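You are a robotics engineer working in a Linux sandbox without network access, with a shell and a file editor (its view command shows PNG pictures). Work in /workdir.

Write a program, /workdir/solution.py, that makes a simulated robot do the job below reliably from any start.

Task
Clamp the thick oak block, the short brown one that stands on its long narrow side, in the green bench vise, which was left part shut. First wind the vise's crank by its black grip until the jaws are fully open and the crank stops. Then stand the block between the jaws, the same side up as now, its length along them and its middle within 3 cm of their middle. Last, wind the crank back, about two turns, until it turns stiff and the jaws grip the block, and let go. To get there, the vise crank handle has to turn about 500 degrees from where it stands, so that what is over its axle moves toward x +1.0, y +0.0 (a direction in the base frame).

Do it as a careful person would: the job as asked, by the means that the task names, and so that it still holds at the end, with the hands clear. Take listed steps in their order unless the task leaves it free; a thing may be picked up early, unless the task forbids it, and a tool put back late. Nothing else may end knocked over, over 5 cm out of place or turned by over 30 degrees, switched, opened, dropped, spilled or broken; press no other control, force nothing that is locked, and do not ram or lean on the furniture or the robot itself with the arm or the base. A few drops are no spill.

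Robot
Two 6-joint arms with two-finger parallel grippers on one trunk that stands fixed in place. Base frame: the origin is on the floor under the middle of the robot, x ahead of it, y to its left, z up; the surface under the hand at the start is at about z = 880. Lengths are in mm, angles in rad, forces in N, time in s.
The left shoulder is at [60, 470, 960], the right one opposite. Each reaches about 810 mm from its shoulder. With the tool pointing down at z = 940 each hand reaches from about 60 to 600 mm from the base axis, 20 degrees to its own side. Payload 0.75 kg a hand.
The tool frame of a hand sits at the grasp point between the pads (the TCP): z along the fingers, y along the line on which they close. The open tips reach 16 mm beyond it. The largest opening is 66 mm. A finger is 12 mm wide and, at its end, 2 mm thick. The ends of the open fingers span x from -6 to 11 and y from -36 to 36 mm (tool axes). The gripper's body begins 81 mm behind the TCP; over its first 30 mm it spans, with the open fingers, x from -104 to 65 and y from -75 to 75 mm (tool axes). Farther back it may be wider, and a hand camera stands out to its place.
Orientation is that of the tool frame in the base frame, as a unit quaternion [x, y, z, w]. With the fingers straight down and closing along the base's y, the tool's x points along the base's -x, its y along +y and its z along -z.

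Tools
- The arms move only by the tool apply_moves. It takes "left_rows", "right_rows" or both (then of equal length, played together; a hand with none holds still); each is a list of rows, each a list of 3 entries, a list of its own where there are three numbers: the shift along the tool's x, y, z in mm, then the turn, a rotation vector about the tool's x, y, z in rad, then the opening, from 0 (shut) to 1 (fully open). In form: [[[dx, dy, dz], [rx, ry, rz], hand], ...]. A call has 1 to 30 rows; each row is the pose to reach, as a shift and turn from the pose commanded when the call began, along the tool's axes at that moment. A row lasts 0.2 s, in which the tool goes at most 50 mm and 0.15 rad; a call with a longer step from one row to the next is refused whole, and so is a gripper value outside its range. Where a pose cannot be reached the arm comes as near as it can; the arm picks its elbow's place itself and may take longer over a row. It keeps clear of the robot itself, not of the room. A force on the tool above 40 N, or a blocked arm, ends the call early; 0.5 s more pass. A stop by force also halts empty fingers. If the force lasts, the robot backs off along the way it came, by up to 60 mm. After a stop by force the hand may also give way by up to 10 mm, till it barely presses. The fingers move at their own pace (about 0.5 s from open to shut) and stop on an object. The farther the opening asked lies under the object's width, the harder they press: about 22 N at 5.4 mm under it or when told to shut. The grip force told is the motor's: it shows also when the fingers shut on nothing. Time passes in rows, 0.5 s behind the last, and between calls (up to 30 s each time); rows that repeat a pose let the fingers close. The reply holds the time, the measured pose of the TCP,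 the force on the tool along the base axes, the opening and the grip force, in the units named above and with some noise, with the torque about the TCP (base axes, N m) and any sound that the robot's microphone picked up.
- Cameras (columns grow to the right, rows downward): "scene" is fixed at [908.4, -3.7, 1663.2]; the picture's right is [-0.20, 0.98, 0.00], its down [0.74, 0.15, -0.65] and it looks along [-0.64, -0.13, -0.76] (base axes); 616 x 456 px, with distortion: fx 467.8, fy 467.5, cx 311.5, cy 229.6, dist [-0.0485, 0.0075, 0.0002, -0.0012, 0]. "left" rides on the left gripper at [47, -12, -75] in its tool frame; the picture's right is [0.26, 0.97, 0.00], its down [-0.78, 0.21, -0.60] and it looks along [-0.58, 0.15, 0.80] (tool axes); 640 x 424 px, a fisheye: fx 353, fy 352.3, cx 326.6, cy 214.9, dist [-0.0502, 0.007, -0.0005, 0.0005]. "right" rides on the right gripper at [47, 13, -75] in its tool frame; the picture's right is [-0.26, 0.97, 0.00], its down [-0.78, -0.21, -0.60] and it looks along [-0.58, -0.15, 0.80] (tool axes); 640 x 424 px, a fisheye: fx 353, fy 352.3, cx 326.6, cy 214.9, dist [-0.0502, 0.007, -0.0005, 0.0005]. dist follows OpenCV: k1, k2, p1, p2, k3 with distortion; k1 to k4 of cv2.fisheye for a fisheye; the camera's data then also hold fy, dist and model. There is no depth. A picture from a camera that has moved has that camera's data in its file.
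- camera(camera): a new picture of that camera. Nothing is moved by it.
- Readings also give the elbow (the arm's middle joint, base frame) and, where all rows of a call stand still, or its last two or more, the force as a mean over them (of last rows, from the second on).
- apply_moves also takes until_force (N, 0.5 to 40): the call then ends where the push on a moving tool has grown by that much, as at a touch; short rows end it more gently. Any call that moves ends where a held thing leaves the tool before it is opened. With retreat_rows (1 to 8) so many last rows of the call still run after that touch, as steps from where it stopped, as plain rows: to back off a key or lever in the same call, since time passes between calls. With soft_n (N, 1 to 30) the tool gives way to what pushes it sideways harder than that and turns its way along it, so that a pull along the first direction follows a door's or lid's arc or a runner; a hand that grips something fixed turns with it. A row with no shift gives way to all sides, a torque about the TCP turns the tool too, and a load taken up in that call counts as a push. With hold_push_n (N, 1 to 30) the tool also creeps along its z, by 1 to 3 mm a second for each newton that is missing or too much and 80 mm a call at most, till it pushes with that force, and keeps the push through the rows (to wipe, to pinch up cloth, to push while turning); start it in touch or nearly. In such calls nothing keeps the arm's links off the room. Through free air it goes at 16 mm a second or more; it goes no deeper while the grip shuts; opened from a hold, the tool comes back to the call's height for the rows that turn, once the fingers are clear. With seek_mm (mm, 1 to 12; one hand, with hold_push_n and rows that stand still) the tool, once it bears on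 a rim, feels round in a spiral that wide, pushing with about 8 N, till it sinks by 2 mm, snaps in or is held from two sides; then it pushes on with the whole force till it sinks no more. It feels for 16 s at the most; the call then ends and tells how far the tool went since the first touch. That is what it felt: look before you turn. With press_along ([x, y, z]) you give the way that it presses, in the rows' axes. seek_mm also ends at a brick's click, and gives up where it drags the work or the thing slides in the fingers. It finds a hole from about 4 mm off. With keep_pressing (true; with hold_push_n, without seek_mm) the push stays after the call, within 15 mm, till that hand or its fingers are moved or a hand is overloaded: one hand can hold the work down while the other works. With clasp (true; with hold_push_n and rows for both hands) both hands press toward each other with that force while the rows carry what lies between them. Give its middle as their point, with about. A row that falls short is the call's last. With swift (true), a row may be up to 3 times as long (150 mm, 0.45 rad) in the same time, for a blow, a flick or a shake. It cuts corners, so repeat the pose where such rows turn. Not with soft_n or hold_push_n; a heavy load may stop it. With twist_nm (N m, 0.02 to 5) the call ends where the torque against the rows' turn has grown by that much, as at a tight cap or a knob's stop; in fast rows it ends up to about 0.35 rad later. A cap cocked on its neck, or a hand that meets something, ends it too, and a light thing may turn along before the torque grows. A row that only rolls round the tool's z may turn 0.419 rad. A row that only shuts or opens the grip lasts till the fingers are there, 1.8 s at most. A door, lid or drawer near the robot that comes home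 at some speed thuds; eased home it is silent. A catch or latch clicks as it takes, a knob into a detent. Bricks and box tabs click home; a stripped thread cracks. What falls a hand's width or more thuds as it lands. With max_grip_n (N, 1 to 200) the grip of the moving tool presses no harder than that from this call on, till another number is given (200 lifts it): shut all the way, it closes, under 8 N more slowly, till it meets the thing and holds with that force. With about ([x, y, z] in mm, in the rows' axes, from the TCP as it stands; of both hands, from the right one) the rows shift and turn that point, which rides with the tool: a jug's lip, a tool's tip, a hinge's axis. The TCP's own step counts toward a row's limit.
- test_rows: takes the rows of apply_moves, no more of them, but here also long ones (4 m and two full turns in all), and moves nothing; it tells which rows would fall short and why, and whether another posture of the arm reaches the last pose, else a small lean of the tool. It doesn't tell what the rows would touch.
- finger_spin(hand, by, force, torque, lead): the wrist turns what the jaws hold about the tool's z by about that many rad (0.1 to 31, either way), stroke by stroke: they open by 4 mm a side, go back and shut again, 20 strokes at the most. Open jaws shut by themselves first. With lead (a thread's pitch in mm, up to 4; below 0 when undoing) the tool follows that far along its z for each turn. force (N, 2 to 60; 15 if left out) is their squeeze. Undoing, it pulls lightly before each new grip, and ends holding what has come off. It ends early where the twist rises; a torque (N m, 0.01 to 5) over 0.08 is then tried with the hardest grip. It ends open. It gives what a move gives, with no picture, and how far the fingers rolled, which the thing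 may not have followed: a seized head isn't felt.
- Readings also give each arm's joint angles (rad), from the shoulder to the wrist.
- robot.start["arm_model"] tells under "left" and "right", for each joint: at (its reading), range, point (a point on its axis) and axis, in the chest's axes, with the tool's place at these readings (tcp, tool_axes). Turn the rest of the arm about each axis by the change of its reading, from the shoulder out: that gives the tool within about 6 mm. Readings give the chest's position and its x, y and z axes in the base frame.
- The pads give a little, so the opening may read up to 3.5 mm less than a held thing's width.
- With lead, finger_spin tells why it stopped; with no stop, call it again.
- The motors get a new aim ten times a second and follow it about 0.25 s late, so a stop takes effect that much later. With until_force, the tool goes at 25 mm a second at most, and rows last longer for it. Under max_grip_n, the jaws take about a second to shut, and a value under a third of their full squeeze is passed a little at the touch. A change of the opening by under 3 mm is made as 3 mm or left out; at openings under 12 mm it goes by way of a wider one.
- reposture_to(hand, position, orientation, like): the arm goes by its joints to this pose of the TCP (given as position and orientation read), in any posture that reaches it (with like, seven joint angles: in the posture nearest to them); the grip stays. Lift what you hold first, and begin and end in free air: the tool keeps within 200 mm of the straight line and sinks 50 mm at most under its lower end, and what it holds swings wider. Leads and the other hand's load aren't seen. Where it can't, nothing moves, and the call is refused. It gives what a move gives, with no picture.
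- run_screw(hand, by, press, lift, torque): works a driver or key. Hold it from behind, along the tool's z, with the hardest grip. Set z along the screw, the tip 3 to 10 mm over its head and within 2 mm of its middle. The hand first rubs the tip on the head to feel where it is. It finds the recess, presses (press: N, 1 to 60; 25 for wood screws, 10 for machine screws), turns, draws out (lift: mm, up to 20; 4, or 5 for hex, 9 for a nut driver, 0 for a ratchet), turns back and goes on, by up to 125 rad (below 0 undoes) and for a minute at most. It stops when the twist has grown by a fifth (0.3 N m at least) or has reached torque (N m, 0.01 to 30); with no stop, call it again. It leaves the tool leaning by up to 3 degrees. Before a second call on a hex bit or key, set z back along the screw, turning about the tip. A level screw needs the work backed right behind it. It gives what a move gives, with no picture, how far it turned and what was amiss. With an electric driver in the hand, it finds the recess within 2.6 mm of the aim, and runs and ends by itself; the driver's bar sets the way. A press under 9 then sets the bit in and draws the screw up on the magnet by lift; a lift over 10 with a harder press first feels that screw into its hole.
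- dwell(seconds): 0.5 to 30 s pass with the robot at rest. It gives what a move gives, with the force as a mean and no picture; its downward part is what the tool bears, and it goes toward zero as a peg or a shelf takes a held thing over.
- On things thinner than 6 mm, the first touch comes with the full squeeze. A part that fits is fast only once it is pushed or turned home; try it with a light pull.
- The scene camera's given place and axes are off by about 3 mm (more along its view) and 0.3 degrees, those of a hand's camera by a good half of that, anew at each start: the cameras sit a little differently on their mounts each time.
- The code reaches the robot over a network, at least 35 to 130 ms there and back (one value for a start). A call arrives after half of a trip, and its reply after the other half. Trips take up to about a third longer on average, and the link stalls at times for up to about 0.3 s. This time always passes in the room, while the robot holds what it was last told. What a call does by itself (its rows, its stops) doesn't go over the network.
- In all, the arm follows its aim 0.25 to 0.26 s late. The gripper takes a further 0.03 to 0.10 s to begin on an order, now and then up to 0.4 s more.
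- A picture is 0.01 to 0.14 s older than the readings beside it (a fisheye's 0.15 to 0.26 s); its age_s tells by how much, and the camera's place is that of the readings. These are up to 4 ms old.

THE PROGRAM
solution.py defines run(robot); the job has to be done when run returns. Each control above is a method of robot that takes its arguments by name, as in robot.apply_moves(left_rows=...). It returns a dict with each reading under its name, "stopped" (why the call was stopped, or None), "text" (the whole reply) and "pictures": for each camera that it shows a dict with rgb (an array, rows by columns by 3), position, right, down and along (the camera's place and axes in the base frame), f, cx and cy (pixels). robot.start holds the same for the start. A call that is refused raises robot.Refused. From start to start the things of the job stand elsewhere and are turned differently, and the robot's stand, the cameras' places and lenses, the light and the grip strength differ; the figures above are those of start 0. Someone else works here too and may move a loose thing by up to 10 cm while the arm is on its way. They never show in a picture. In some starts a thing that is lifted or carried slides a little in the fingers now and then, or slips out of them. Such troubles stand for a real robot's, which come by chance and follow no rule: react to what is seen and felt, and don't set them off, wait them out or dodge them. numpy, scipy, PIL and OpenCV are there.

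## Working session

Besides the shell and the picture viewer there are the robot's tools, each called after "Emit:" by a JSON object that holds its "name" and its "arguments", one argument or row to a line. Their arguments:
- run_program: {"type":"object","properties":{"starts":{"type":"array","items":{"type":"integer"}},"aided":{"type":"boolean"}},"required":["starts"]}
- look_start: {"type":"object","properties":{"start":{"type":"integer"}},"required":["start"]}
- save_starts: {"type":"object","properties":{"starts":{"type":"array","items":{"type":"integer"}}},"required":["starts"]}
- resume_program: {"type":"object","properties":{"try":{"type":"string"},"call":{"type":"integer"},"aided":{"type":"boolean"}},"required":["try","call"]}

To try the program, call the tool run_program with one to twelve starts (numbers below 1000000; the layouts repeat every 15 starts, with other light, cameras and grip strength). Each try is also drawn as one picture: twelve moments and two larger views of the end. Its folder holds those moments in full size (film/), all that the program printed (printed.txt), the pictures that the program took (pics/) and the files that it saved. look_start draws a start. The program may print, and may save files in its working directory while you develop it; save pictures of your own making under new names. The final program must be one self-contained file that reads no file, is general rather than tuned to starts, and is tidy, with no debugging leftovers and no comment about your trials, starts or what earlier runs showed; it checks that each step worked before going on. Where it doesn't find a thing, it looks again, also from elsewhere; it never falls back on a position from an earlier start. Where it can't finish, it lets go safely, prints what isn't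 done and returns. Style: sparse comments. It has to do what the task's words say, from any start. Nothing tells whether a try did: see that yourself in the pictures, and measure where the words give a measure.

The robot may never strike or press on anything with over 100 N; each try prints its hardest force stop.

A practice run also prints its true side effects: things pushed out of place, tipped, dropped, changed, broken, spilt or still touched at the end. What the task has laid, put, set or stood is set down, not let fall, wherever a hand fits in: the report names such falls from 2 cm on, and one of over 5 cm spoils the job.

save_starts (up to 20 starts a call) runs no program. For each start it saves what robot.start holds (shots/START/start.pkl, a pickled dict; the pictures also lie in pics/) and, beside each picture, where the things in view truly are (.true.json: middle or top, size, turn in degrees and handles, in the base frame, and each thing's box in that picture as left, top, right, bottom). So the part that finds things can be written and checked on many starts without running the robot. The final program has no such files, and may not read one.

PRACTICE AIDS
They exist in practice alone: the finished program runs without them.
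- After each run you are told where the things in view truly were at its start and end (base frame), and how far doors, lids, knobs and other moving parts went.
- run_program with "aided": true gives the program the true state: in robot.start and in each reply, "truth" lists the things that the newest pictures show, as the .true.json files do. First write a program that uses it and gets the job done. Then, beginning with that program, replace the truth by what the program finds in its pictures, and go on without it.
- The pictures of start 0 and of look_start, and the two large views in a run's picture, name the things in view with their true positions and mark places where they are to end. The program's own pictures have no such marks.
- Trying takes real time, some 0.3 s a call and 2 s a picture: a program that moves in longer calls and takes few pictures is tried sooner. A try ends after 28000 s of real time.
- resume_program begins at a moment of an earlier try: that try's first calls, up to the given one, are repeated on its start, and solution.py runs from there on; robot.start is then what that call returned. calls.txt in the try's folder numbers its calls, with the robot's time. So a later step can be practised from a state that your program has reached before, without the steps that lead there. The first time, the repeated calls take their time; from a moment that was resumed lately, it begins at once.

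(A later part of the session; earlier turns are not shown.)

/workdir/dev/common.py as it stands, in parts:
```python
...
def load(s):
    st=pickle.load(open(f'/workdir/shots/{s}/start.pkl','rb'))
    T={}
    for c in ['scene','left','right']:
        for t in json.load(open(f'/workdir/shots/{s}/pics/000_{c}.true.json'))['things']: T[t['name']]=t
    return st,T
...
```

```bash
cd /workdir/dev; cat dv.py mont.py t5.py t8.py t12.py x3.py; ls /workdir /workdir/runs /workdir/runs/009 /workdir/runs/009/* | head -80
```

```text
import json,pickle,glob,sys,os,time
from PIL import Image
for f in sorted(glob.glob('/workdir/dev/p[0-9]_*.py')): exec(compile(open(f).read(),f,'exec'))
exec(open('/workdir/dev/dbg.py').read())
from common import load
from mont import mont
np.set_printoptions(precision=1,suppress=True,linewidth=200)
def tv(T):
    h=T['vise crank handle']; u=-np.array(h['axis']); u/=np.linalg.norm(u); a=rad(h['now'])
    o=np.array(h['pivot'])-(90-LEAD*a)*u
    return upright(o[0],o[1],880,np.arctan2(u[1],u[0])),a
def tb(T):
    b=T['oak corner block']; return upright(b['centre'][0],b['centre'][1],b['centre'][2]+.5,rad(b['yaw']))
def draw(view,items,k=2,crop=True):
    im=cv2.resize(view.rgb,None,fx=k,fy=k,interpolation=cv2.INTER_CUBIC); A=[]
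    for parts,pose,*bl in items:
        e=outline(parts,pose,view,bl[0] if bl else ()); xy=view.project(pose(e.P)); A.append(xy)
        for p,kd in zip(xy,e.kind):
            if np.abs(p).max()<2000: cv2.circle(im,tuple(((p+.5)*k-.5).round().astype(int)),1 if k<3 else 2,[(0,255,255),(255,0,0),(255,255,0),(0,0,255)][kd],-1)
    if crop:
        A=np.vstack(A); lo=np.clip(A.min(0)-15,0,None)*k; hi=np.clip(A.max(0)+15,20,2000)*k
        im=im[int(lo[1]):int(hi[1]),int(lo[0]):int(hi[0])]
    return im
import sys,glob
from PIL import Image,ImageDraw
def mont(fs,cols=3,k=1.0,out='/workdir/pics/m.png'):
    w,h=int(640*k),int(440*k); W=Image.new('RGB',(w*cols,h*((len(fs)+cols-1)//cols)))
    for i,f in enumerate(fs):
        im=Image.open(f).convert('RGB') if isinstance(f,str) else Image.fromarray(f)
        s=min(w/im.width,h/im.height); im=im.resize((int(im.width*s),int(im.height*s)),Image.LANCZOS)
        if isinstance(f,str): ImageDraw.Draw(im).text((3,3),'/'.join(f.split('/')[-3::2]),fill=(255,255,0))
        W.paste(im,((i%cols)*w,(i//cols)*h))
    W.save(out)
if __name__=='__main__': mont(sys.argv[3:],int(sys.argv[1]),float(sys.argv[2]))
from dv import *
for s in map(int,sys.argv[1:]):
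    st,T=load(s); V,a=tv(T); B=tb(T); v=View(st['pictures']['scene'],'scene'); t=time.time()
    f=find_vise(v,a,()); print(s,'vise',f.pose.p-V.p,'%.1f'%np.degrees(rotvec(f.pose.R@V.R.T)[2]),'sc %.0f m %.2f n %d'%f[2:5],'%.1fs'%(time.time()-t),end=' || ')
    t=time.time(); fs=find_block(v,f.pose,[(vise_shape(a),f.pose)]); good=[g for g in fs if norm(g.pose.p-B.p)<12]; bad=[g for g in fs if norm(g.pose.p-B.p)>40][:2]
    for g in good[:1]+bad: print((g.pose.p-B.p).round(),'%.0f'%((np.degrees(g.pose.yaw-B.yaw)+90)%180-90),'sc %.1f m %.2f n %d'%g[2:5],'w %.2f r %.3f'%oakiness(v,g.pose,()),end=' | ')
    print('%.1fs'%(time.time()-t))
from dv import *
class Rb: pass
for s in map(int,sys.argv[1:]):
    st,T=load(s); V,a=tv(T); rb=Rb(); rb.start=st; j=Job(rb); j.vise=V; t=time.time()
    if s in (0,3,1,14,10):
      c=Crank(j); print(s,c.arm.side,'%.1fs'%(time.time()-t))
      for way,due in((-1,0),(1,rad(720))):
        out=[]
        while way*(due-j.angle)>0:
            left=way*(due-j.angle); firm=left<rad(45); (t,r),l=c.plan(way,left+rad(40) if firm else min(left-rad(20),8*STEP),[],firm); l=l if firm else min(l,left-rad(20)); out.append('%.0f:t%d r%.0f l%.0f'%(np.degrees(j.angle),t,np.degrees(r),np.degrees(l))); j.angle+=way*l
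        j.angle=0; print('  ',' | '.join(out))
    j.angle=0; t=time.time(); h=Handler(j); B=tb(T); c=h.plan(B); t1=time.time()-t
    w=[a for a in j.arms if a is not c.arm][0]; w.q=w.solve(Pose(w.shoulder + [220, 0, 220], leaning(0))); q=h.viewpoint(c.arm,B,c.grip); p=h.post(w,c)
    print(s,B.p,'%.1fs %.1fs'%(t1,time.time()-t-t1),'view',None if q is None else c.arm.chain(q)[0].p,'post',None if p is None else (V.inv()((w.chain(p)[0]*w.mount).p),p))
from dv import *
class Rb: pass
np.set_printoptions(precision=2)
rb=Rb(); rb.start=pickle.load(open('/workdir/shots/14/start.pkl','rb')); L=Arm(rb,'left')
R=[r for r in pickle.load(open(sys.argv[1],'rb')) if r['side']=='left' and r['qa'] is not None]
D=[];Tq=[]
for r in R:
    pose,pts,ax=L.chain(r['q']); J=np.vstack([np.cross(ax,(pose.p-pts)/1000).T,ax.T])
    tau=J.T@np.r_[r['f'],r['t']]; q=L.solve(Pose(*r['pose']),np.sign(r['q'][4])); D.append(r['qa']-q); Tq.append(tau)
    print('S' if r['stopped'] else ' ',q[:3],D[-1]*100,tau,r['f'],r['w'])
D=np.array(D);Tq=np.array(Tq)
for i in range(6): print(i,np.polyfit(D[:,i],Tq[:,i],1),np.corrcoef(D[:,i],Tq[:,i])[0,1])
def run(robot):
    job=Job(robot); L,R=job.arms
    T={t['name']:t for t in robot.start['truth']}; TRUTH.update(T); job.vise=TRUE_VISE(); job.park()
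    b=T['oak corner block']; B=upright(*b['centre'],rad(b['yaw']))
    h=Handler(job); c=h.pick(B); a=c.arm
    def show(tag,st): LOG(tag,st and 'STOP','q',a.q*10,'dq',(a.solve(a.aim)-a.q)*100 if a.solve(a.aim) is not None else None,'lead',a.aim.p-a.pose.p,'F',a.force,norm(a.force),DBG_TRUE('oak corner block','centre'))
    show('grasp',None)
    for i in range(6): show('up',a.through([a.aim.shifted(8*UP)]))
    stops=way_over(h.block,job.vise*in_vise(c.turn,c.lean,HOVER),c.share)
    for p in joined([h.held(),stops[2],stops[3]],12.0):
        show('go',a.through([a.aim_for(p*h.grip)]))
/workdir:
dev
dev_bak1
m2.py
pics
runs
shots
solution.py
start0
summ.py

/workdir/runs:
002_start0
003_start0
003_start1
004_start0
004_start1
005_start0
006_start1
007_start0
008_start1
008_start13
008_start14
008_start3
009_start14ls: cannot access '/workdir/runs/009': No such file or directory
ls: cannot access '/workdir/runs/009/*': No such file or directory
```

```bash
cd /workdir; python3 - <<'E'
import pickle
s=pickle.load(open('shots/14/start.pkl','rb'))
print(s['text'][:3000])
print(s.keys())
import json
print(json.dumps(s['arm_model'])[:2500])
E
ls shots/14 shots/14/pics; cat shots/14/pics/*scene.true.json | head -120
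```

```text
clock: 0.0
left_position: [280.1, 361.2, 1167.0]
left_orientation: [0.001, 1.0, 0.001, -0.003]
left_ft_force: [0.3, 0.8, -1.1]
left_torque: [-0.02, 0.03, 0.0]
left_width: 65.9
left_grasp_force: 0.1
left_joint angles: [0.457, -0.312, 0.0, 1.532, 0.002, 1.927, 0.456]
left_elbow: [28.0, 486.0, 1264.1]
right_position: [300.0, -469.8, 1158.4]
right_orientation: [0.001, 1.0, 0.001, -0.003]
right_ft_force: [0.2, 0.1, -0.8]
right_torque: [0.0, -0.09, 0.02]
right_width: 65.9
right_grasp_force: 0.1
right_joint angles: [0.0, -0.337, 0.0, 1.585, 0.002, 1.901, 0.002]
right_elbow: [17.2, -470.0, 1262.9]
chest position: [0.1, 0.0, 959.9]
chest axes: [[1.0, 0.0, 0.0], [0.0, 1.0, 0.0], [0.0, 0.0, 1.0]]
dict_keys(['stopped', 'text', 'clock', 'left_position', 'left_orientation', 'left_ft_force', 'left_torque', 'left_width', 'left_grasp_force', 'left_joint angles', 'left_elbow', 'right_position', 'right_orientation', 'right_ft_force', 'right_torque', 'right_width', 'right_grasp_force', 'right_joint angles', 'right_elbow', 'chest position', 'chest axes', 'pictures', 'arm_model'])
{"left": {"at": [0.4578, -0.31172, 0.0, 1.53205, 0.00122, 1.92667, 0.45553], "range": [[-3.05433, 3.05433], [-1.81514, 1.22173], [0.0, 0.0], [0.03491, 3.10669], [-3.05433, 3.05433], [-1.8326, 2.19911], [-3.05433, 3.05433]], "point": [[60.0, 470.0, -48.0], [60.0, 470.0, 0.0], [60.0, 470.0, 0.0], [28.3, 485.6, 303.8], [196.8, 402.6, 372.5], [281.0, 361.1, 406.8], [280.5, 361.2, 302.1]], "axis": [[0.0, 0.0, -1.0], [0.442, 0.897, 0.0], [0.0, 0.0, 0.0], [0.442, 0.897, 0.0], [-0.8425, 0.4152, -0.3433], [0.4424, 0.8968, -0.0011], [0.0053, -0.0014, 1.0]], "slides": [false, false, false, false, false, false, false], "tcp": [280.1, 361.3, 207.1], "tool_axes": [[-1.0, 0.0019, 0.0045], [0.0019, 1.0, 0.0014], [-0.0045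, 0.0014, -1.0]]}, "right": {"at": [0.00017, -0.33685, 0.0, 1.58441, 0.00175, 1.90136, 0.00157], "range": [[-3.05433, 3.05433], [-1.81514, 1.22173], [0.0, 0.0], [0.03491, 3.10669], [-3.05433, 3.05433], [-1.8326, 2.19911], [-3.05433, 3.05433]], "point": [[60.0, -470.0, -48.1], [60.0, -470.0, 0.0], [60.0, -470.0, 0.0], [17.0, -470.0, 302.8], [206.7, -470.0, 366.4], [301.5, -470.0, 398.1], [300.7, -469.8, 293.4]], "axis": [[0.0, 0.0, 1.0], [-0.0001, 1.0, 0.0], [0.0, 0.0, 0.0], [-0.0001, 1.0, 0.0], [0.9482, 0.0001, 0.3177], [-0.0006, 1.0, 0.0016], [-0.0074, 0.0016, -1.0]], "slides": [false, false, false, false, false, false, false], "tcp": [300.1, -469.7, 198.4], "tool_axes": [[-1.0, 0.0016, 0.0066], [0.0016, 1.0, 0.0016], [-0.0066, 0.0016, -1.0]]}}
shots/14:
pics
start.pkl

shots/14/pics:
000_left.json
000_left.png
000_left.true.json
000_right.json
000_right.png
000_right.true.json
000_scene.json
000_scene.png
000_scene.true.json
{"time_s": 0.0, "things": [{"name": "vise crank handle", "centre": [366.0, 211.0, 925.0], "handles": [[309.0, 212.0, 879.0]], "moves": "turns", "axis": [0.71, -0.71, 0.0], "pivot": [412.0, 181.0, 940.0], "now": 500.0, "shut_open": [0.0, 2880.0], "box": [278, 258, 335, 325]}, {"name": "oak corner block", "centre": [668.0, 282.0, 922.0], "size": [140.0, 38.0, 85.0], "yaw": 45.0, "tilt": 0, "foot_top_z": [880.0, 965.0], "box": [421, 234, 469, 300]}, {"name": "vise sliding jaw", "centre": [456.0, 138.0, 960.0], "moves": "slides", "axis": [0.71, -0.71, 0.0], "now": 8.3, "shut_open": [0.0, 48.0], "box": [333, 262, 385, 332]}]}
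```

View /workdir/start0/pics/000_scene.png

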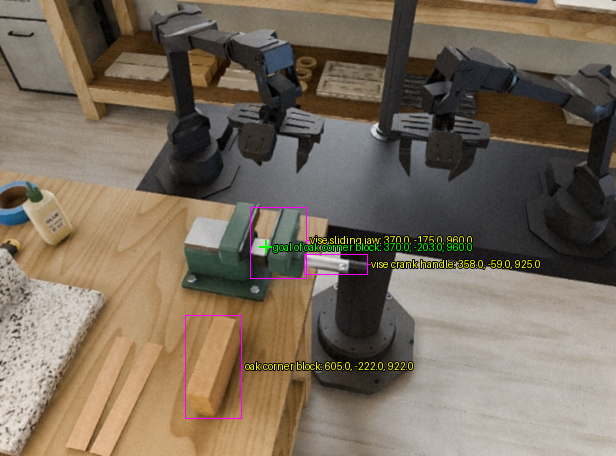

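```bash
cd /workdir/runs; ls 008_start13; cut -c1-230 008_start13/printed.txt | head -150
```

```text
calls.txt
film
film.png
k001_left.pkl
k002_left.pkl
k003_left.pkl
k004_left.pkl
k005_left.pkl
k006_left.pkl
k007_left.pkl
k008_scene.pkl
k009_right.pkl
k010_right.pkl
k011_right.pkl
k012_left.pkl
k013_scene.pkl
k014_left.pkl
k015_scene.pkl
k016_left.pkl
k017_scene.pkl
k018_left.pkl
k019_scene.pkl
k020_left.pkl
k021_scene.pkl
k022_left.pkl
k023_left.pkl
k024_left.pkl
k025_left.pkl
k026_left.pkl
k027_left.pkl
k028_left.pkl
k029_left.pkl
k030_left.pkl
k031_left.pkl
k032_left.pkl
o001_left.jpg
o002_left.jpg
o003_left.jpg
o004_left.jpg
o005_left.jpg
o006_left.jpg
o007_left.jpg
o008_scene.jpg
o009_right.jpg
o010_right.jpg
o011_right.jpg
o012_left.jpg
o013_scene.jpg
o014_left.jpg
o015_scene.jpg
o016_left.jpg
o017_scene.jpg
o018_left.jpg
o019_scene.jpg
o020_left.jpg
o021_scene.jpg
o023_left.jpg
o024_left.jpg
o025_left.jpg
o026_left.jpg
o027_left.jpg
o028_left.jpg
o029_left.jpg
o030_left.jpg
o031_left.jpg
o032_left.jpg
pics
printed.txt
solution.py
crank arm left {1: np.float64(2.862238095957315), -1: np.float64(3.073820061220085)}
  sight 1 m 0.46 n 220 grip 0.45 ang 500.6 (was 500.0) true 500.0 err [15.1  4.  18.6] [-4.3  3.4  2.8]
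  sight 2 m 0.46 n 245 grip 0.43 ang 500.1 (was 500.6) true 500.0 err [12.2  4.4 14.4] [-4.2  3.1  2.8]
  take 500.15 60 -5.0 off [-0.7  0.5  0.3] [ 0.9  0.5  1.9  2.   0.6 -2.4]
    sent 460 done 462.0 lead 1.8 push 0 [-7.9  1.3 -1.8] 17.3 [-4.4 -0.8 -3.4] 462.6
    sent 420 done 422.4 lead 2.2 push 5 [-16.    8.6   2. ] 17.3 [-7.6 -1.6  0.8] 422.0
    sent 380 done 383.5 lead 3.4 push 13 [-16.7  12.4   4.3] 17.3 [-7.4 -0.2  5.4] 381.1
    sent 375 done 378.7 lead 3.6 push 14 [-17.4  15.3   5.5] 17.3 [-7.1 -0.2  5.8] 376.2
  sight 3 m 0.51 n 189 grip 0.52 ang 376.3 (was 378.7) true 376.4 err [14.8  9.7 18.2] [-4.1  2.7  2. ]
  take 376.3 80 -18.74 off [ 0.1 -1.1  0.2] [ 0.8  0.3  1.8  2.   0.8 -2.6]
    sent 336 done 341.4 lead 5.1 push 16 [-16.4   9.8   1.8] 19.8 [-6.2 -0.4  3.5] 337.3
    sent 296 done 300.5 lead 4.2 push 12 [-16.2  14.    4.4] 19.4 [-2.   2.6  5.5] 296.6
    sent 256 done 261.9 lead 5.6 push 5 [-7.5 17.4  5.1] 19.4 [4.1 6.9 6.7] 257.1
    sent 253 done 258.4 lead 5.9 push 6 [-2.8 15.3  6.2] 19.8 [4.9 7.4 6.6] 253.7
  sight 4 m 0.50 n 229 grip 0.66 ang 251.3 (was 258.4) true 251.8 err [12.   7.8 14.4] [-4.5  2.5  1.6]
  take 251.33 60 -33.43 off [-0.1 -0.5 -0.2] [ 0.7  0.6  1.6  1.9  0.5 -2.8]
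    sent 211 done 213.2 lead 1.8 push -6 [-8.6  7.3  1.4] 17.3 [ 2.8  2.9 -0.1] 215.9
    sent 171 done 175.5 lead 4.1 push -3 [-2.8  5.6  1. ] 17.3 [ 5.3  5.2 -3.1] 175.8
    sent 131 done 136.7 lead 5.3 push 2 [3.8 8.3 0.2] 17.3 [ 5.   6.2 -5.9] 135.3
    sent 128 done 133.1 lead 5.2 push 1 [3.2 8.5 0.3] 17.3 [ 4.9  6.4 -5.7] 131.6
  sight 5 m 0.39 n 267 grip 0.39 ang 135.6 (was 133.1) true 135.1 err [11.4  5.5 14.4] [-4.   3.5  2.8]
  take 135.62 60 1.93 off [-0.2 -0.6  0.2] [ 0.8  0.5  1.9  1.8  0.7 -2.2]
    sent 96 done 96.1 lead 0.5 push 1 [-12.    5.5  -1.6] 18.4 [-5.  -0.5 -1. ] 97.5
    sent 56 done 58.5 lead 2.9 push 6 [-15.2   9.    2.3] 18.4 [-8.5 -0.8  0.9] 59.0
    sent 23 done 26.4 lead 3.9 push 14 [-19.   15.4   6.2] 18.4 [-8.5  0.1  5.6] 25.3
  sight 6 m 0.53 n 209 grip 0.76 ang 26.7 (was 26.4) true 26.8 err [10.7  8.  16.1] [-4.2  3.4  1.4]
  take 26.73 70 -11.43 off [ 0.4 -0.1  0. ] [ 0.8  0.3  1.8  1.8  0.7 -2.2]
    sent 24 done 26.7 lead 3.0 push 7 [-7.  -0.1 -0.8] 19.1 [-4.  -0.2 -1. ] 24.5
    sent 21 done 24.7 lead 3.9 push 10 [-10.    2.7  -3.5] 19.1 [-5.5 -0.4 -1. ] 22.5
    sent 18 done 22.7 lead 5.0 push 12 [-12.    3.9  -2.6] 19.1 [-6.9 -0.6 -1.1] 20.4
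    sent 15 done 20.6 lead 5.9 push 14 [-14.    8.5  -2.9] 19.1 [-8.2 -0.7 -1.1] 18.1
    sent 12 done 18.2 lead 6.5 push 16 [-16.6  11.9  -2. ] 19.1 [-9.1 -1.  -0.9] 15.5
    sent 9 done 15.3 lead 6.6 push 16 [-17.   11.8  -1.9] 19.1 [-9.2 -0.7 -0.8] 12.8
    sent 6 done 12.2 lead 6.4 push 18 [-18.6  13.   -2.5] 19.1 [-9.1 -0.8  0.2] 9.4
    sent 3 done 9.3 lead 6.6 push 17 [-17.2  12.5  -3.3] 19.1 [-9.2 -0.7  0.9] 6.3
    sent -0 done 6.2 lead 6.5 push 18 [-18.5  13.5  -0.8] 19.1 [-9.1 -0.6  1.7] 3.2
    sent -3 done 3.1 lead 6.4 push 18 [-18.5  12.9  -1.2] 19.1 [-8.9 -0.6  2.2] -0.0
    sent -6 done 3.1 lead 9.3 push 23 [-23.8  19.3  -1.6] 19.1 [-12.9  -1.    2.7] -0.0
    sent -9 done 2.9 lead 12.2 push 30 [-30.9  26.6   0.1] 19.1 [-16.9  -1.7   2.6] -0.0
left REPLY ['stopped in row 2 (left hand): the force on the tool passed its limit at 40 N (the readings are from after the stop); the commanded pose is now the measured one']
    sent -12 done 3.1 lead 15.4 push -3 [3.  0.8 2.6] 19.1 [0. 0. 0.] -0.0
  sight 7 m 0.56 n 194 grip 0.56 ang 0.3 (was 3.1) true 0.2 err [ 7.2  8.7 13.8] [-3.7  3.7  0.4]
open True 0.31
  cand s 24.1 m 0.47 n 71 [ 720.8 -218.5  922.1] 0.96 oak 1.00 0.10
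  cand s 21.5 m 0.47 n 71 [ 720.5 -218.8  921.6] -179.26 oak 1.00 0.10
  cand s 17.2 m 0.37 n 70 [694.8 -77.4 922.7] 9.5 oak 0.99 0.06
  cand s 15.9 m 0.45 n 48 [645.4 -86.  922.8] 9.49 oak 1.00 0.04
plan merit,side,tilt,turn,lean,share,ease,gap 0.38 right 55.0 -1.57 0 0.2 0.37 25.68
  block 9 right s 52.5 m 0.52 n 134 oak 1.00 0.09 [ 723.6 -210.   932.3] [ 1.4 -2.9 -0.5] true [714.0, -218.0, 922.0] 0.0
  block 10 right s 22.7 m 0.46 n 69 oak 1.00 0.07 [ 720.  -207.2  925.1] [ 3.8 -0.9  0.6] true [714.0, -218.0, 922.0] 0.0
  block 11 right s 33.5 m 0.43 n 107 oak 1.00 0.08 [ 719.3 -208.7  924.9] [ 3.  -1.2  0.9] true [714.0, -218.0, 922.0] 0.0
grasp off [-0.1 -0.6 -3.5] [ 719.3 -208.7  924.9] [ 0.5  0.8  0.9 -0.7  0.6  0.9]
width 37.8
post True [ 212.3  -32.6 1092.6]
carry [ 1.1  0.2 -7.8] [-0.5 -1.  40.6] 37.8 [715.0, -215.0, 940.0]
carry [0.6 1.1 0.5] [-7.8 -3.3 32.4] 37.8 [645.0, -212.0, 1081.0]
carry [-1.3 -1.8  0.9] [2.4 0.6 0.5] 37.8 [372.0, -206.0, 1084.0]
  align 12 left m 0.44 n 326 ang -1 [ -4.2  30.2 -22.1] [0.4 4.5 2.9]
  held 12 left m 0.61 n 73 rel [-13.6  -4.3 204.9] [ 0.8  2.3 -2.1] true [-11.  -2. 204.] -2.0 sd [1.9 2.  0.7] [0.5 1.2 0.6] moved [  5.7 -11.8   1.5]
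  align 13 scene m 0.42 n 164 ang -1 [-0.3 -0.4 -0.7] [0. 0. 0.]
  held 13 scene m 0.54 n 38 rel [-10.6  -1.5 205.7] [ 1.2  2.6 -2.6] true [-11.  -2. 204.] -2.0 sd [0.8 0.9 0.4] [0.4 0.9 0.5] moved [-2.8  3.   0.8]
over 80.0 [15.8  3.4  5.5]
  align 14 left m 0.41 n 326 ang -1 [ -4.1  30.1 -22. ] [0.3 4.4 2.9]
  held 14 left m 0.59 n 75 rel [ -2.6  -2.2 202.2] [-0.6 -0.1  0.7] true [ -1.   0. 202.] 1.0 sd [1.6 1.7 0.6] [0.5 1.1 0.6] moved [ 2.3 -2.7 -0.8]
  align 15 scene m 0.42 n 166 ang -0 [-0.3 -0.4 -0.7] [0. 0. 0.]
  held 15 scene m 0.53 n 38 rel [ -0.5  -0.3 202.8] [-0.4  0.2  0.4] true [ -1.   0. 202.] 1.0 sd [0.7 0.8 0.4] [0.4 0.8 0.4] moved [-2.   2.1  0.6]
over 80.0 [1.1 0.7 0.8]
  align 16 left m 0.41 n 326 ang -1 [ -4.   29.9 -22.1] [0.3 4.5 2.8]
  held 16 left m 0.58 n 76 rel [ -2.7  -1.7 202.2] [-0.8 -0.2  0.7] true [ -1.   0. 202.] 1.0 sd [1.6 1.7 0.6] [0.5 1.1 0.6] moved [ 1.5 -2.2 -0.6]
  align 17 scene m 0.42 n 166 ang -1 [-0.3 -0.3 -0.6] [0. 0. 0.]
  held 17 scene m 0.53 n 37 rel [ -0.7   0.1 202.8] [-0.6  0.1  0.5] true [ -1.   0. 202.] 1.0 sd [0.7 0.8 0.4] [0.4 0.9 0.5] moved [-1.8  2.   0.6]
over 62.0 [ 1.4  0.7 19. ]
  align 18 left m 0.35 n 328 ang -1 [ -4.   30.1 -21.8] [0.3 4.5 2.9]
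  held 18 left m 0.62 n 72 rel [ -1.1  -2.7 184.3] [-0.4 -0.2 -0. ] true [ -0.  -2. 184.] 1.0 sd [1.6 1.6 0.7] [0.5 1.4 0.6] moved [ 2.2 -1.5 -0.3]
  align 19 scene m 0.43 n 159 ang -0 [-0.3 -0.4 -0.6] [0. 0. 0.]
  held 19 scene m 0.55 n 38 rel [  0.8  -1.2 185. ] [-0.2  0.7 -0.1] true [ -0.  -2. 184.] 1.0 sd [0.7 0.9 0.4] [0.4 0.9 0.5] moved [-1.4  1.9  0.7]
over 62.0 [1.4 1.4 1. ]
down 50.0 [ 0.2 -0.4 -0.4] [ 1.2 -0.   0.5] [-0.6  4.4  2.5] [371.0, -196.0, 1051.0]
down 38.5 [ 0.1 -1.3  2.1] [ 1.1  1.3 -1.6] [0.5 2.1 4.4] [371.0, -197.0, 1042.0]
down 27.0 [0.9 0.1 0.7] [ 0.3  1.2 -2.3] [-0.8  2.1  3.8] [372.0, -195.0, 1030.0]
down 15.5 [ 0.3 -0.3 -0.1] [ 0.   1.5 -2.2] [-0.2  1.2  4.6] [371.0, -196.0, 1017.0]
down 4.0 [-1.1  0.8  0.4] [ 1.1  0.6 -2.5] [-1.4  2.9  4.1] [370.0, -195.0, 1007.0]
seat [-0.5  1.1  0.6] [ 0.6  0.3 -3.7] [-1.   2.3  5.2] [371.0, -194.0, 1003.0]
seat [0.7 1.1 0. ] [-0.2  0.4 -8.1] [-0.1  1.6  8.4] [371.0, -194.0, 1003.0]
  align 20 left m 0.43 n 239 ang -1 [ -3.4  30.1 -22.2] [0.3 4.4 2.8]
  held 20 left m 0.62 n 43 rel [ -1.1  -2.8 122.5] [ 0.4 -0.2  0.9] true [  1.  -1. 123.] 1.0 sd [1.7 1.6 1.1] [1.  1.5 0.6] moved [ 2.1 -2.2  0. ]
  align 21 scene m 0.42 n 139 ang -0 [-0.3 -0.2 -0.7] [0. 0. 0.]
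  held 21 scene m 0.57 n 29 rel [  0.7  -1.3 123.3] [ 1.  -0.7  0.9] true [  1.  -1. 123.] 1.0 sd [0.8 1.  0.7] [0.8 1.  0.6] moved [-1.5  1.8  0.8]
seated [1.3 0.7 0.8]
  sight 23 m 0.51 n 236 grip 0.51 ang -0.0 (was 0.3) true 0.2 err [16.5 13.2 26.4] [-4.5  2.   1.8]
  sight 24 m 0.29 n 277 grip 0.34 ang 0.1 (was -0.0) true 0.2 err [12.9 13.6 19. ] [-3.4  2.2  1.3]
  take 0.15 60 119.69 off [-0.4 -0.2 -0.2] [ 0.6  0.8  1.4  1.9  1.6 -0.1]
    sent 40 done 39.8 lead 0.3 push 8 [11.1 -9.9  0.5] 18.0 [ 0.5 -2.9  0.3] 37.2
    sent 80 done 82.9 lead -2.8 push 1 [  9.4 -11.4   0.5] 18.0 [-2.1 -4.5 -3.3] 78.1
    sent 120 done 121.5 lead -1.7 push -4 [ 5.3 -8.1 -0.6] 17.6 [-2.  -3.5 -3.7] 115.2
  sight 25 m 0.43 n 212 grip 0.50 ang 117.0 (was 121.5) true 116.1 err [14.3  9.2 20.1] [-4.3  4.1  2. ]
  take 117.0 60 88.5 off [ 0.9 -1.6  0.2] [ 0.7  0.8  1.6  1.8  1.5 -0.8]
    sent 157 done 158.0 lead -1.0 push 3 [-2.9  3.1  0. ] 18.4 [ 1.1 -1.2 -1. ] 158.6
    sent 197 done 196.3 lead 0.7 push -7 [ 7.3 -4.8  0.1] 18.0 [-1.  -3.2  0.6] 198.3
    sent 235 done 230.7 lead 4.8 push -4 [ 6.6 -6.2 -0.6] 18.0 [-5.7 -5.8 -3.3] 231.2
  sight 26 m 0.51 n 149 grip 0.51 ang 227.3 (was 230.7) true 228.4 err [15.5 11.7 20.3] [-4.7  1.4  1.8]
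  take 227.28 80 84.32 off [ 1.6 -1.  -0.4] [ 0.6  0.9  1.4  1.9  1.3 -0.9]
    sent 267 done 257.3 lead 10.0 push 4 [11.8 -9.2 -6.4] 19.4 [ -6.   -5.1 -12.6] 257.7
    sent 307 done 301.3 lead 6.0 push 19 [ 25.9 -28.6  -5.7] 19.8 [ -2.   -8.7 -10.4] 298.3
    sent 342 done 342.5 lead -0.9 push 18 [ 19.  -25.6  -2.3] 19.4 [-2.8 -9.1 -4.5] 336.6
  sight 27 m 0.34 n 270 grip 0.36 ang 337.2 (was 342.5) true 338.4 err [10.1 14.3 19.8] [-3.8  2.4  1.2]
  take 337.18 60 122.53 off [ 0.8 -0.9 -0.7] [ 0.6  0.9  1.2  2.   1.6 -0. ]
    sent 377 done 374.8 lead 2.4 push 16 [ 17.1 -14.3  -0.3] 18.0 [ 3.9 -3.2 -1.7] 372.3
    sent 417 done 419.7 lead -2.5 push 5 [ 14.3 -18.7  -1.1] 18.0 [ 0.1 -5.4 -3.8] 412.9
    sent 457 done 461.7 lead -4.5 push -8 [ 12.  -16.2  -4.6] 17.6 [ 0.3 -4.2 -6.1] 451.9
    sent 460 done 464.1 lead -4.4 push -8 [ 12.6 -17.6  -4.6] 17.6 [ 0.4 -4.2 -6. ] 454.3
  sight 28 m 0.41 n 190 grip 0.57 ang 456.7 (was 464.1) true 456.4 err [16.6 11.1 19.2] [-4.2  3.4  2.2]
  take 456.69 60 105.92 off [ 0.4 -1.4 -2. ] [ 0.7  0.8  1.6  1.9  1.6 -0.6]
    sent 497 done 497.8 lead -1.1 push 1 [-1.3  2.4  0.7] 18.0 [ 0.7 -0.8 -1.5] 500.4
    sent 537 done 535.9 lead 0.8 push -5 [ 5.2 -3.3  1. ] 18.0 [-1.  -2.5  0.5] 539.9
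    sent 577 done 573.5 lead 3.2 push -5 [ 5.9 -6.2  0.9] 18.0 [-4.7 -5.1 -0.2] 577.4
    sent 578 done 574.5 lead 3.1 push -4 [ 5.  -5.1 -0.4] 18.0 [-4.6 -5.2 -0.2] 578.2
  sight 29 m 0.50 n 177 grip 0.54 ang 575.3 (was 574.5) true 576.3 err [16.7 12.  19.8] [-4.7  1.4  2.4]
  take 575.27 80 85.52 off [ 1.  -1.5  1. ] [ 0.6  0.9  1.4  2.   1.3 -0.9]
    sent 615 done 600.7 lead 14.5 push 7 [-1.6  0.  -6.9] 19.1 [-10.6  -5.3 -16.6] 601.4
left REPLY ['stopped in row 10 (left hand): the force on the tool passed its limit at 40 N (the readings are from after the stop); the commanded pose is now the measured one']
    sent 655 done 641.3 lead 14.0 push -3 [-11.8   4.6   0.5] 19.4 [0. 0. 0.] 639.4
  sight 30 m 0.43 n 214 grip 0.76 ang 638.0 (was 641.3) true 638.8 err [ 3.8  9.7 19.6] [-3.7  2.4 -0.5]
  take 638.01 60 48.72 off [-0.1  0.  -4.9] [ 0.6  0.9  0.9  1.4  1.4 -0.8]
    sent 678 done 668.0 lead 10.1 push 15 [ 22.5 -23.8  -2.2] 16.6 [  1.6  -5.  -14.6] 670.2
    sent 697 done 691.6 lead 5.2 push 18 [ 20.1 -27.3  -1.4] 16.2 [ -1.3  -6.8 -13.6] 693.1
  sight 31 m 0.53 n 270 grip 0.58 ang 695.2 (was 691.6) true 695.5 err [ 6.7 11.2 18.6] [-3.7  3.4  0.1]
  take 695.21 70 58.43 off [ 0.9 -1.  -0.1] [ 0.6  0.7  1.3  1.6  1.2 -0.9]
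    sent 698 done 695.2 lead 3.0 push 5 [ 6.4 -6.2  1. ] 18.7 [ 3.7  0.1 -2. ] 694.8
    sent 701 done 695.4 lead 5.8 push 18 [ 20.3 -17.1   0.4] 18.7 [ 7.   0.2 -4. ] 694.8
    sent 704 done 697.6 lead 6.6 push 17 [ 18.1 -14.8  -0.3] 18.4 [ 7.7  0.1 -5. ] 696.8
    sent 707 done 700.4 lead 6.8 push 20 [ 20.6 -17.5  -1.2] 18.4 [ 8.1 -0.3 -5.1] 699.6
    sent 710 done 704.1 lead 6.1 push 19 [ 19.6 -16.2  -0.1] 18.4 [ 7.2 -0.4 -5. ] 703.1
    sent 713 done 707.1 lead 6.1 push 19 [ 19.3 -16.9  -1.2] 18.4 [ 7.3 -0.9 -5.2] 706.2
    sent 716 done 711.1 lead 5.1 push 18 [ 18.2 -16.4  -1.3] 18.4 [ 6.2 -1.4 -4.9] 709.8
    sent 719 done 714.7 lead 4.5 push 17 [ 17.5 -16.   -0.1] 18.4 [ 5.5 -1.5 -4.8] 713.4
    sent 722 done 718.1 lead 4.1 push 17 [ 17.7 -18.3  -0.8] 18.4 [ 5.2 -1.7 -4.9] 716.7
    sent 725 done 721.6 lead 3.7 push 17 [ 17.  -19.1  -0.3] 18.4 [ 4.9 -2.  -5.1] 719.8
    sent 728 done 725.5 lead 2.7 push 18 [ 18.  -18.9  -0.4] 18.4 [ 3.9 -2.3 -5.3] 723.7
    sent 731 done 728.5 lead 2.7 push 16 [ 16.4 -18.3  -0.3] 18.4 [ 4.2 -2.3 -5.6] 726.5
    sent 734 done 731.5 lead 2.7 push 17 [ 17.4 -19.2  -0.8] 18.4 [ 4.6 -2.4 -5.8] 729.4
    sent 737 done 734.0 lead 3.2 push 17 [ 18.6 -20.9  -2.4] 18.0 [ 5.5 -2.5 -5.6] 731.6
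    sent 740 done 737.0 lead 3.2 push 17 [ 18.4 -22.4  -1.7] 18.0 [ 5.9 -2.7 -5.8] 734.3
    sent 743 done 739.2 lead 4.0 push 20 [ 21.9 -26.5  -1.5] 18.0 [ 7.4 -2.4 -5.5] 736.3
    sent 746 done 740.9 lead 5.3 push 21 [ 23.9 -30.1  -2.5] 18.0 [ 9.3 -2.4 -5.2] 737.7
left REPLY ['stopped in row 2 (left hand): the force on the tool passed its limit at 40 N (the readings are from after the stop); the commanded pose is now the measured one']
    sent 749 done 741.8 lead 7.5 push -4 [-3.1 -2.4 -2.8] 18.0 [0. 0. 0.] 738.7
  sight 32 m 0.45 n 220 grip 0.47 ang 738.6 (was 741.8) true 738.7 err [ 7.   8.3 13.9] [-3.4  3.7  0.3]
shut True 738.64
```

```bash
cd /workdir/runs; cut -c1-250 009_start14/printed.txt | head -70; python3 - <<'E'
import pickle
k=pickle.load(open('/workdir/runs/009_start14/k001_left.pkl','rb'))
print(k['reply']['text'])
E
head -30 009_start14/calls.txt | cut -c1-250
```

```text
plan merit,side,tilt,turn,lean,share,ease,gap 0.18 left 55.0 -1.57 10 0.4 0.18 22.29
  block 1 left s 30.0 m 0.38 n 118 oak 1.00 0.11 [666.1 293.2 915.7] [ 1.3  0.5 47.5] true [668.0, 282.0, 922.0] 45.0
  block 2 left s 11.1 m 0.27 n 75 oak 1.00 0.07 [668.9 290.8 916.9] [ 0.5  1.1 48.2] true [668.0, 282.0, 922.0] 45.0
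  block 3 left s 34.3 m 0.44 n 107 oak 1.00 0.12 [668.4 290.6 916.3] [ 1.3  2.9 47.6] true [668.0, 282.0, 922.0] 45.0
grasp off [-0.7  1.1 -8.4] [668.4 290.6 916.3] [ 0.5  1.   0.5 -0.9  1.4  1.4]
width 38.2
grasp None q [ 5.3 10.4  5.2 -9.1 14.5 13.9] dq [ 0.3 -2.9  2.4 -0.8 -0.8  1. ] lead [-0.8 -0.5 11.2] F [ 9.3 -5.8  1.7] 11.12 [667.0, 283.0, 923.0]
up None q [ 5.3 10.5  4.8 -9.  14.6 13.7] dq [ 0.3 -3.5  2.9 -1.2 -0.8  1.3] lead [-0.9  0.3 13.9] F [-22.7  13.1  -7.4] 27.23 [667.0, 282.0, 928.0]
up None q [ 5.3 10.5  4.6 -9.  14.8 13.5] dq [ 0.3 -3.3  1.1 -1.1 -0.3  0.5] lead [-0.6 -0.3 18.7] F [-15.9   9.5  -6.9] 19.77 [666.0, 283.0, 931.0]
up None q [ 5.3 10.6  4.1 -9.  15.  13.1] dq [ 0.3 -3.6  2.1 -1.  -0.7  1. ] lead [-0.7 -0.1 17.4] F [-16.7  10.3  -6.2] 20.58 [666.0, 283.0, 941.0]
up None q [ 5.3 10.9  3.  -9.  15.4 12.6] dq [ 0.3 -4.8  6.8 -1.1 -2.   2.9] lead [-1.6  0.4 10. ] F [-10.5   6.6  -3.8] 12.97 [667.0, 283.0, 956.0]
left REPLY ['left hand out of reach, approached as far as the arm can: row 1 (row 1: the arm is stretched; short by 5.0 mm and 0.0 rad)']
up None q [ 5.3 11.   2.6 -9.  15.6 12.4] dq [ 0.3 -1.1 -0.8 -1.   0.7 -0.3] lead [-1.  -0.1 11.7] F [-9.3  7.3 -3.1] 12.22 [668.0, 283.0, 960.0]
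up None q [ 5.3 11.1  2.3 -8.9 15.8 12.2] dq None lead [ 0.8 -1.1 12.9] F [-6.   5.1 -1.4] 8.0 [667.0, 284.0, 960.0]
go None q [ 5.4 11.   2.2 -8.9 15.9 12.1] dq [ 0.6 -5.   7.1 -1.4 -2.   3. ] lead [-1.9 -0.4 11.1] F [-3.6  3.7 -0.4] 5.18 [667.0, 277.0, 982.0]
left REPLY ['stopped in row 2 (left hand): the force on the tool passed its limit at 58 N (the readings are from after the stop); the commanded pose is now the measured one']
go STOP q [ 5.6 11.1  4.1 -9.  15.4 13.1] dq [ 0.  -0.1  0.  -0.2  0.1  0. ] lead [0. 0. 0.] F [ 27.3 -16.7  -0.4] 32.01 [659.0, 271.0, 923.0]
left REPLY ['stopped in row 4 (left hand): the force on the tool passed its limit at 40 N (the readings are from after the stop); the commanded pose is now the measured one']
go STOP q [ 5.6 10.5  4.6 -8.9 15.4 13.2] dq [ 0.  -0.5  0.8 -0.2 -0.4  0.4] lead [0. 0. 0.] F [-6.5  4.2 -1.4] 7.86 [649.0, 273.0, 929.0]
left REPLY ['stopped in row 3 (left hand): the force on the tool passed its limit at 40 N (the readings are from after the stop); the commanded pose is now the measured one']
go STOP q [ 5.7 10.2  5.2 -8.9 15.2 13.5] dq [-0.1  0.1 -0.2  0.2  0.1 -0.2] lead [0. 0. 0.] F [-19.8  13.   -4.2] 24.06 [646.0, 270.0, 932.0]
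left REPLY ['stopped in row 3 (left hand): the force on the tool passed its limit at 40 N (the readings are from after the stop); the commanded pose is now the measured one']
go STOP q [ 5.8 10.   5.8 -9.  15.1 13.8] dq [-0.1  0.1 -0.1 -0.1  0.2  0. ] lead [0. 0. 0.] F [-14.    8.4  -2.2] 16.47 [641.0, 268.0, 924.0]
left REPLY ['stopped in row 3 (left hand): the force on the tool passed its limit at 40 N (the readings are from after the stop); the commanded pose is now the measured one']
go STOP q [ 5.8  9.6  6.2 -8.8 15.  14. ] dq [ 0.   0.   0.1  0.1 -0.  -0. ] lead [0. 0. 0.] F [-28.3  19.2  -6.1] 34.74 [636.0, 267.0, 930.0]
left REPLY ['stopped in row 3 (left hand): the force on the tool passed its limit at 40 N (the readings are from after the stop); the commanded pose is now the measured one']
go STOP q [ 5.9  9.4  6.7 -8.8 15.  14.2] dq [ 0.  -0.1  0.2 -0.  -0.2  0.1] lead [0. 0. 0.] F [-28.   18.4  -6.1] 34.06 [631.0, 264.0, 930.0]
left REPLY ['stopped in row 4 (left hand): the force on the tool passed its limit at 40 N (the readings are from after the stop); the commanded pose is now the measured one']
go STOP q [ 6.   9.1  6.9 -8.8 15.  14.4] dq [ 0.1  0.1 -0.1 -0.2  0.1  0.2] lead [0. 0. 0.] F [-24.   17.3  -7.1] 30.43 [626.0, 258.0, 939.0]
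go None q [ 6.5  8.   6.8 -9.2 15.1 14.6] dq [ 0.  -4.7 -1.6 -0.1  0.8 -0.5] lead [-3.5  2.5 31.8] F [ 3.8 -2.3 -9.7] 10.67 [616.0, 240.0, 1014.0]
go None q [ 6.6  7.4  6.6 -9.2 15.4 14.5] dq [ 0.2 -3.4 -3.  -0.3  1.  -0.9] lead [-4.1  2.4 29.1] F [  0.4   0.3 -11. ] 11.01 [608.0, 237.0, 1058.0]
go None q [ 6.7  7.3  6.6 -9.3 15.4 14.7] dq [ 0.2 -4.  -1.5 -0.4  0.9 -0.2] lead [-5.   3.8 28.5] F [ 22.6 -17.6   0.3] 28.65 [603.0, 231.0, 1064.0]
go None q [ 6.9  7.   6.7 -9.4 15.5 14.8] dq [ 0.1 -4.4 -0.6  0.1  0.5 -0.2] lead [-5.8  4.3 25.9] F [12.4 -7.9 -4. ] 15.24 [597.0, 227.0, 1075.0]
go None q [ 7.   6.8  7.  -9.4 15.5 15. ] dq [ 0.  -3.8 -1.6  0.1  0.8 -0.5] lead [-5.   3.8 25.4] F [ 18.  -14.2  -1.8] 23.0 [589.0, 223.0, 1081.0]
go None q [ 7.2  6.7  7.  -9.4 15.6 15.1] dq [-0.  -3.5 -3.4 -0.3  1.3 -1.1] lead [-4.5  5.1 29.7] F [ 9.7 -7.8 -6.8] 14.18 [583.0, 216.0, 1085.0]
go None q [ 7.4  6.6  7.  -9.5 15.8 15.2] dq [-0.2 -3.4 -3.3 -0.3  1.2 -1.3] lead [-4.3  6.  29.2] F [11.1 -8.7 -5.3] 15.07 [575.0, 210.0, 1090.0]
go None q [ 7.6  6.4  7.4 -9.6 15.8 15.4] dq [-0.2 -2.9 -3.6  0.1  1.7 -1.6] lead [-4.4  5.  25.3] F [ 25.2 -23.2   4.4] 34.53 [567.0, 204.0, 1093.0]
go None q [ 7.8  6.3  7.5 -9.6 16.  15.5] dq [-0.2 -3.1 -2.7 -0.1  1.2 -1.4] lead [-3.7  5.6 24.6] F [ 25.5 -22.5   4.9] 34.36 [557.0, 196.0, 1089.0]
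go None q [ 8.   6.3  7.6 -9.6 16.1 15.7] dq [-0.1 -3.7 -2.  -0.1  0.9 -1.2] lead [-4.   5.7 25.6] F [ 23.9 -24.    3.2] 34.02 [549.0, 190.0, 1088.0]
go None q [ 8.2  6.2  7.8 -9.6 16.2 15.8] dq [-0.2 -4.3 -1.1 -0.   0.5 -0.4] lead [-4.3  6.1 25.7] F [ 19.9 -18.2   2.1] 27.05 [540.0, 182.0, 1088.0]
go None q [ 8.4  6.1  8.  -9.6 16.2 16.1] dq [ 0.  -3.8 -2.1 -0.1  1.2 -1.3] lead [-4.9  5.8 26.1] F [ 23.2 -23.7   3.2] 33.32 [532.0, 176.0, 1088.0]
go None q [ 8.7  6.   8.1 -9.7 16.4 16.2] dq [-0.1 -3.8 -2.3 -0.1  1.5 -1. ] lead [-4.6  6.1 26.3] F [ 13.7 -13.   -2.2] 19.01 [522.0, 168.0, 1088.0]
go None q [ 8.9  6.   8.1 -9.7 16.6 16.4] dq [-0.4 -3.7 -2.5 -0.1  1.2 -1.4] lead [-3.4  7.2 25.9] F [ 16.4 -18.    0.9] 24.37 [512.0, 160.0, 1088.0]
go None q [ 9.1  6.   8.1 -9.7 16.7 16.4] dq [-0.2 -3.8 -2.2  0.2  1.5 -1.3] lead [-4.7  6.6 25.3] F [ 21.3 -24.2   3.4] 32.42 [506.0, 155.0, 1089.0]
go None q [ 9.3  5.9  8.2 -9.7 16.9 16.6] dq [-0.4 -3.1 -3.5  0.1  2.1 -2.2] lead [-3.6  6.8 25.4] F [ 20.7 -26.    2.8] 33.35 [495.0, 147.0, 1088.0]
go None q [ 9.5  5.9  8.1 -9.8 17.2 16.6] dq [-0.5 -2.4 -3.7  0.1  1.  -2. ] lead [-1.3  4.9 22.4] F [  0.3   2.3 -10.9] 11.14 [485.0, 143.0, 1091.0]
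go None q [ 9.7  5.9  8.1 -9.8 17.2 16.7] dq [-0.5 -1.8 -3.   0.3  0.8 -1. ] lead [-0.4  4.1 16.8] F [ -2.9   7.5 -10.7] 13.38 [478.0, 134.0, 1093.0]
go None q [ 9.9  5.9  7.9 -9.8 17.4 16.8] dq [-0.3 -0.5 -2.2  0.1  0.8 -0.4] lead [0.3 1.9 8.4] F [-5.8 11.6 -8.7] 15.62 [469.0, 129.0, 1096.0]
go None q [10.1  5.9  7.9 -9.8 17.6 16.9] dq [-0.1  1.1 -2.4  0.4  0.6 -0.7] lead [ 1.5 -0.9  0.6] F [-11.6  20.4 -11.9] 26.31 [460.0, 122.0, 1095.0]
taken
1 1.5 s apply_moves
2 5.7 s apply_moves
3 5.8 s camera
4 7.8 s apply_moves
5 8.8 s apply_moves
6 10.0 s apply_moves
7 11.2 s apply_moves
8 12.3 s apply_moves
9 12.4 s camera
10 14.6 s apply_moves
11 14.7 s camera
12 16.8 s apply_moves
13 17.9 s apply_moves
14 18.9 s apply_moves
15 19.9 s apply_moves
16 21.0 s apply_moves
17 22.0 s apply_moves
18 23.6 s apply_moves
19 24.7 s apply_moves
20 25.7 s apply_moves
21 26.7 s apply_moves
22 27.8 s apply_moves
23 28.6 s apply_moves
24 29.6 s apply_moves
25 30.7 s apply_moves
26 32.1 s apply_moves
27 33.3 s apply_moves
28 34.5 s apply_moves
29 35.7 s apply_moves
30 36.9 s apply_moves
```

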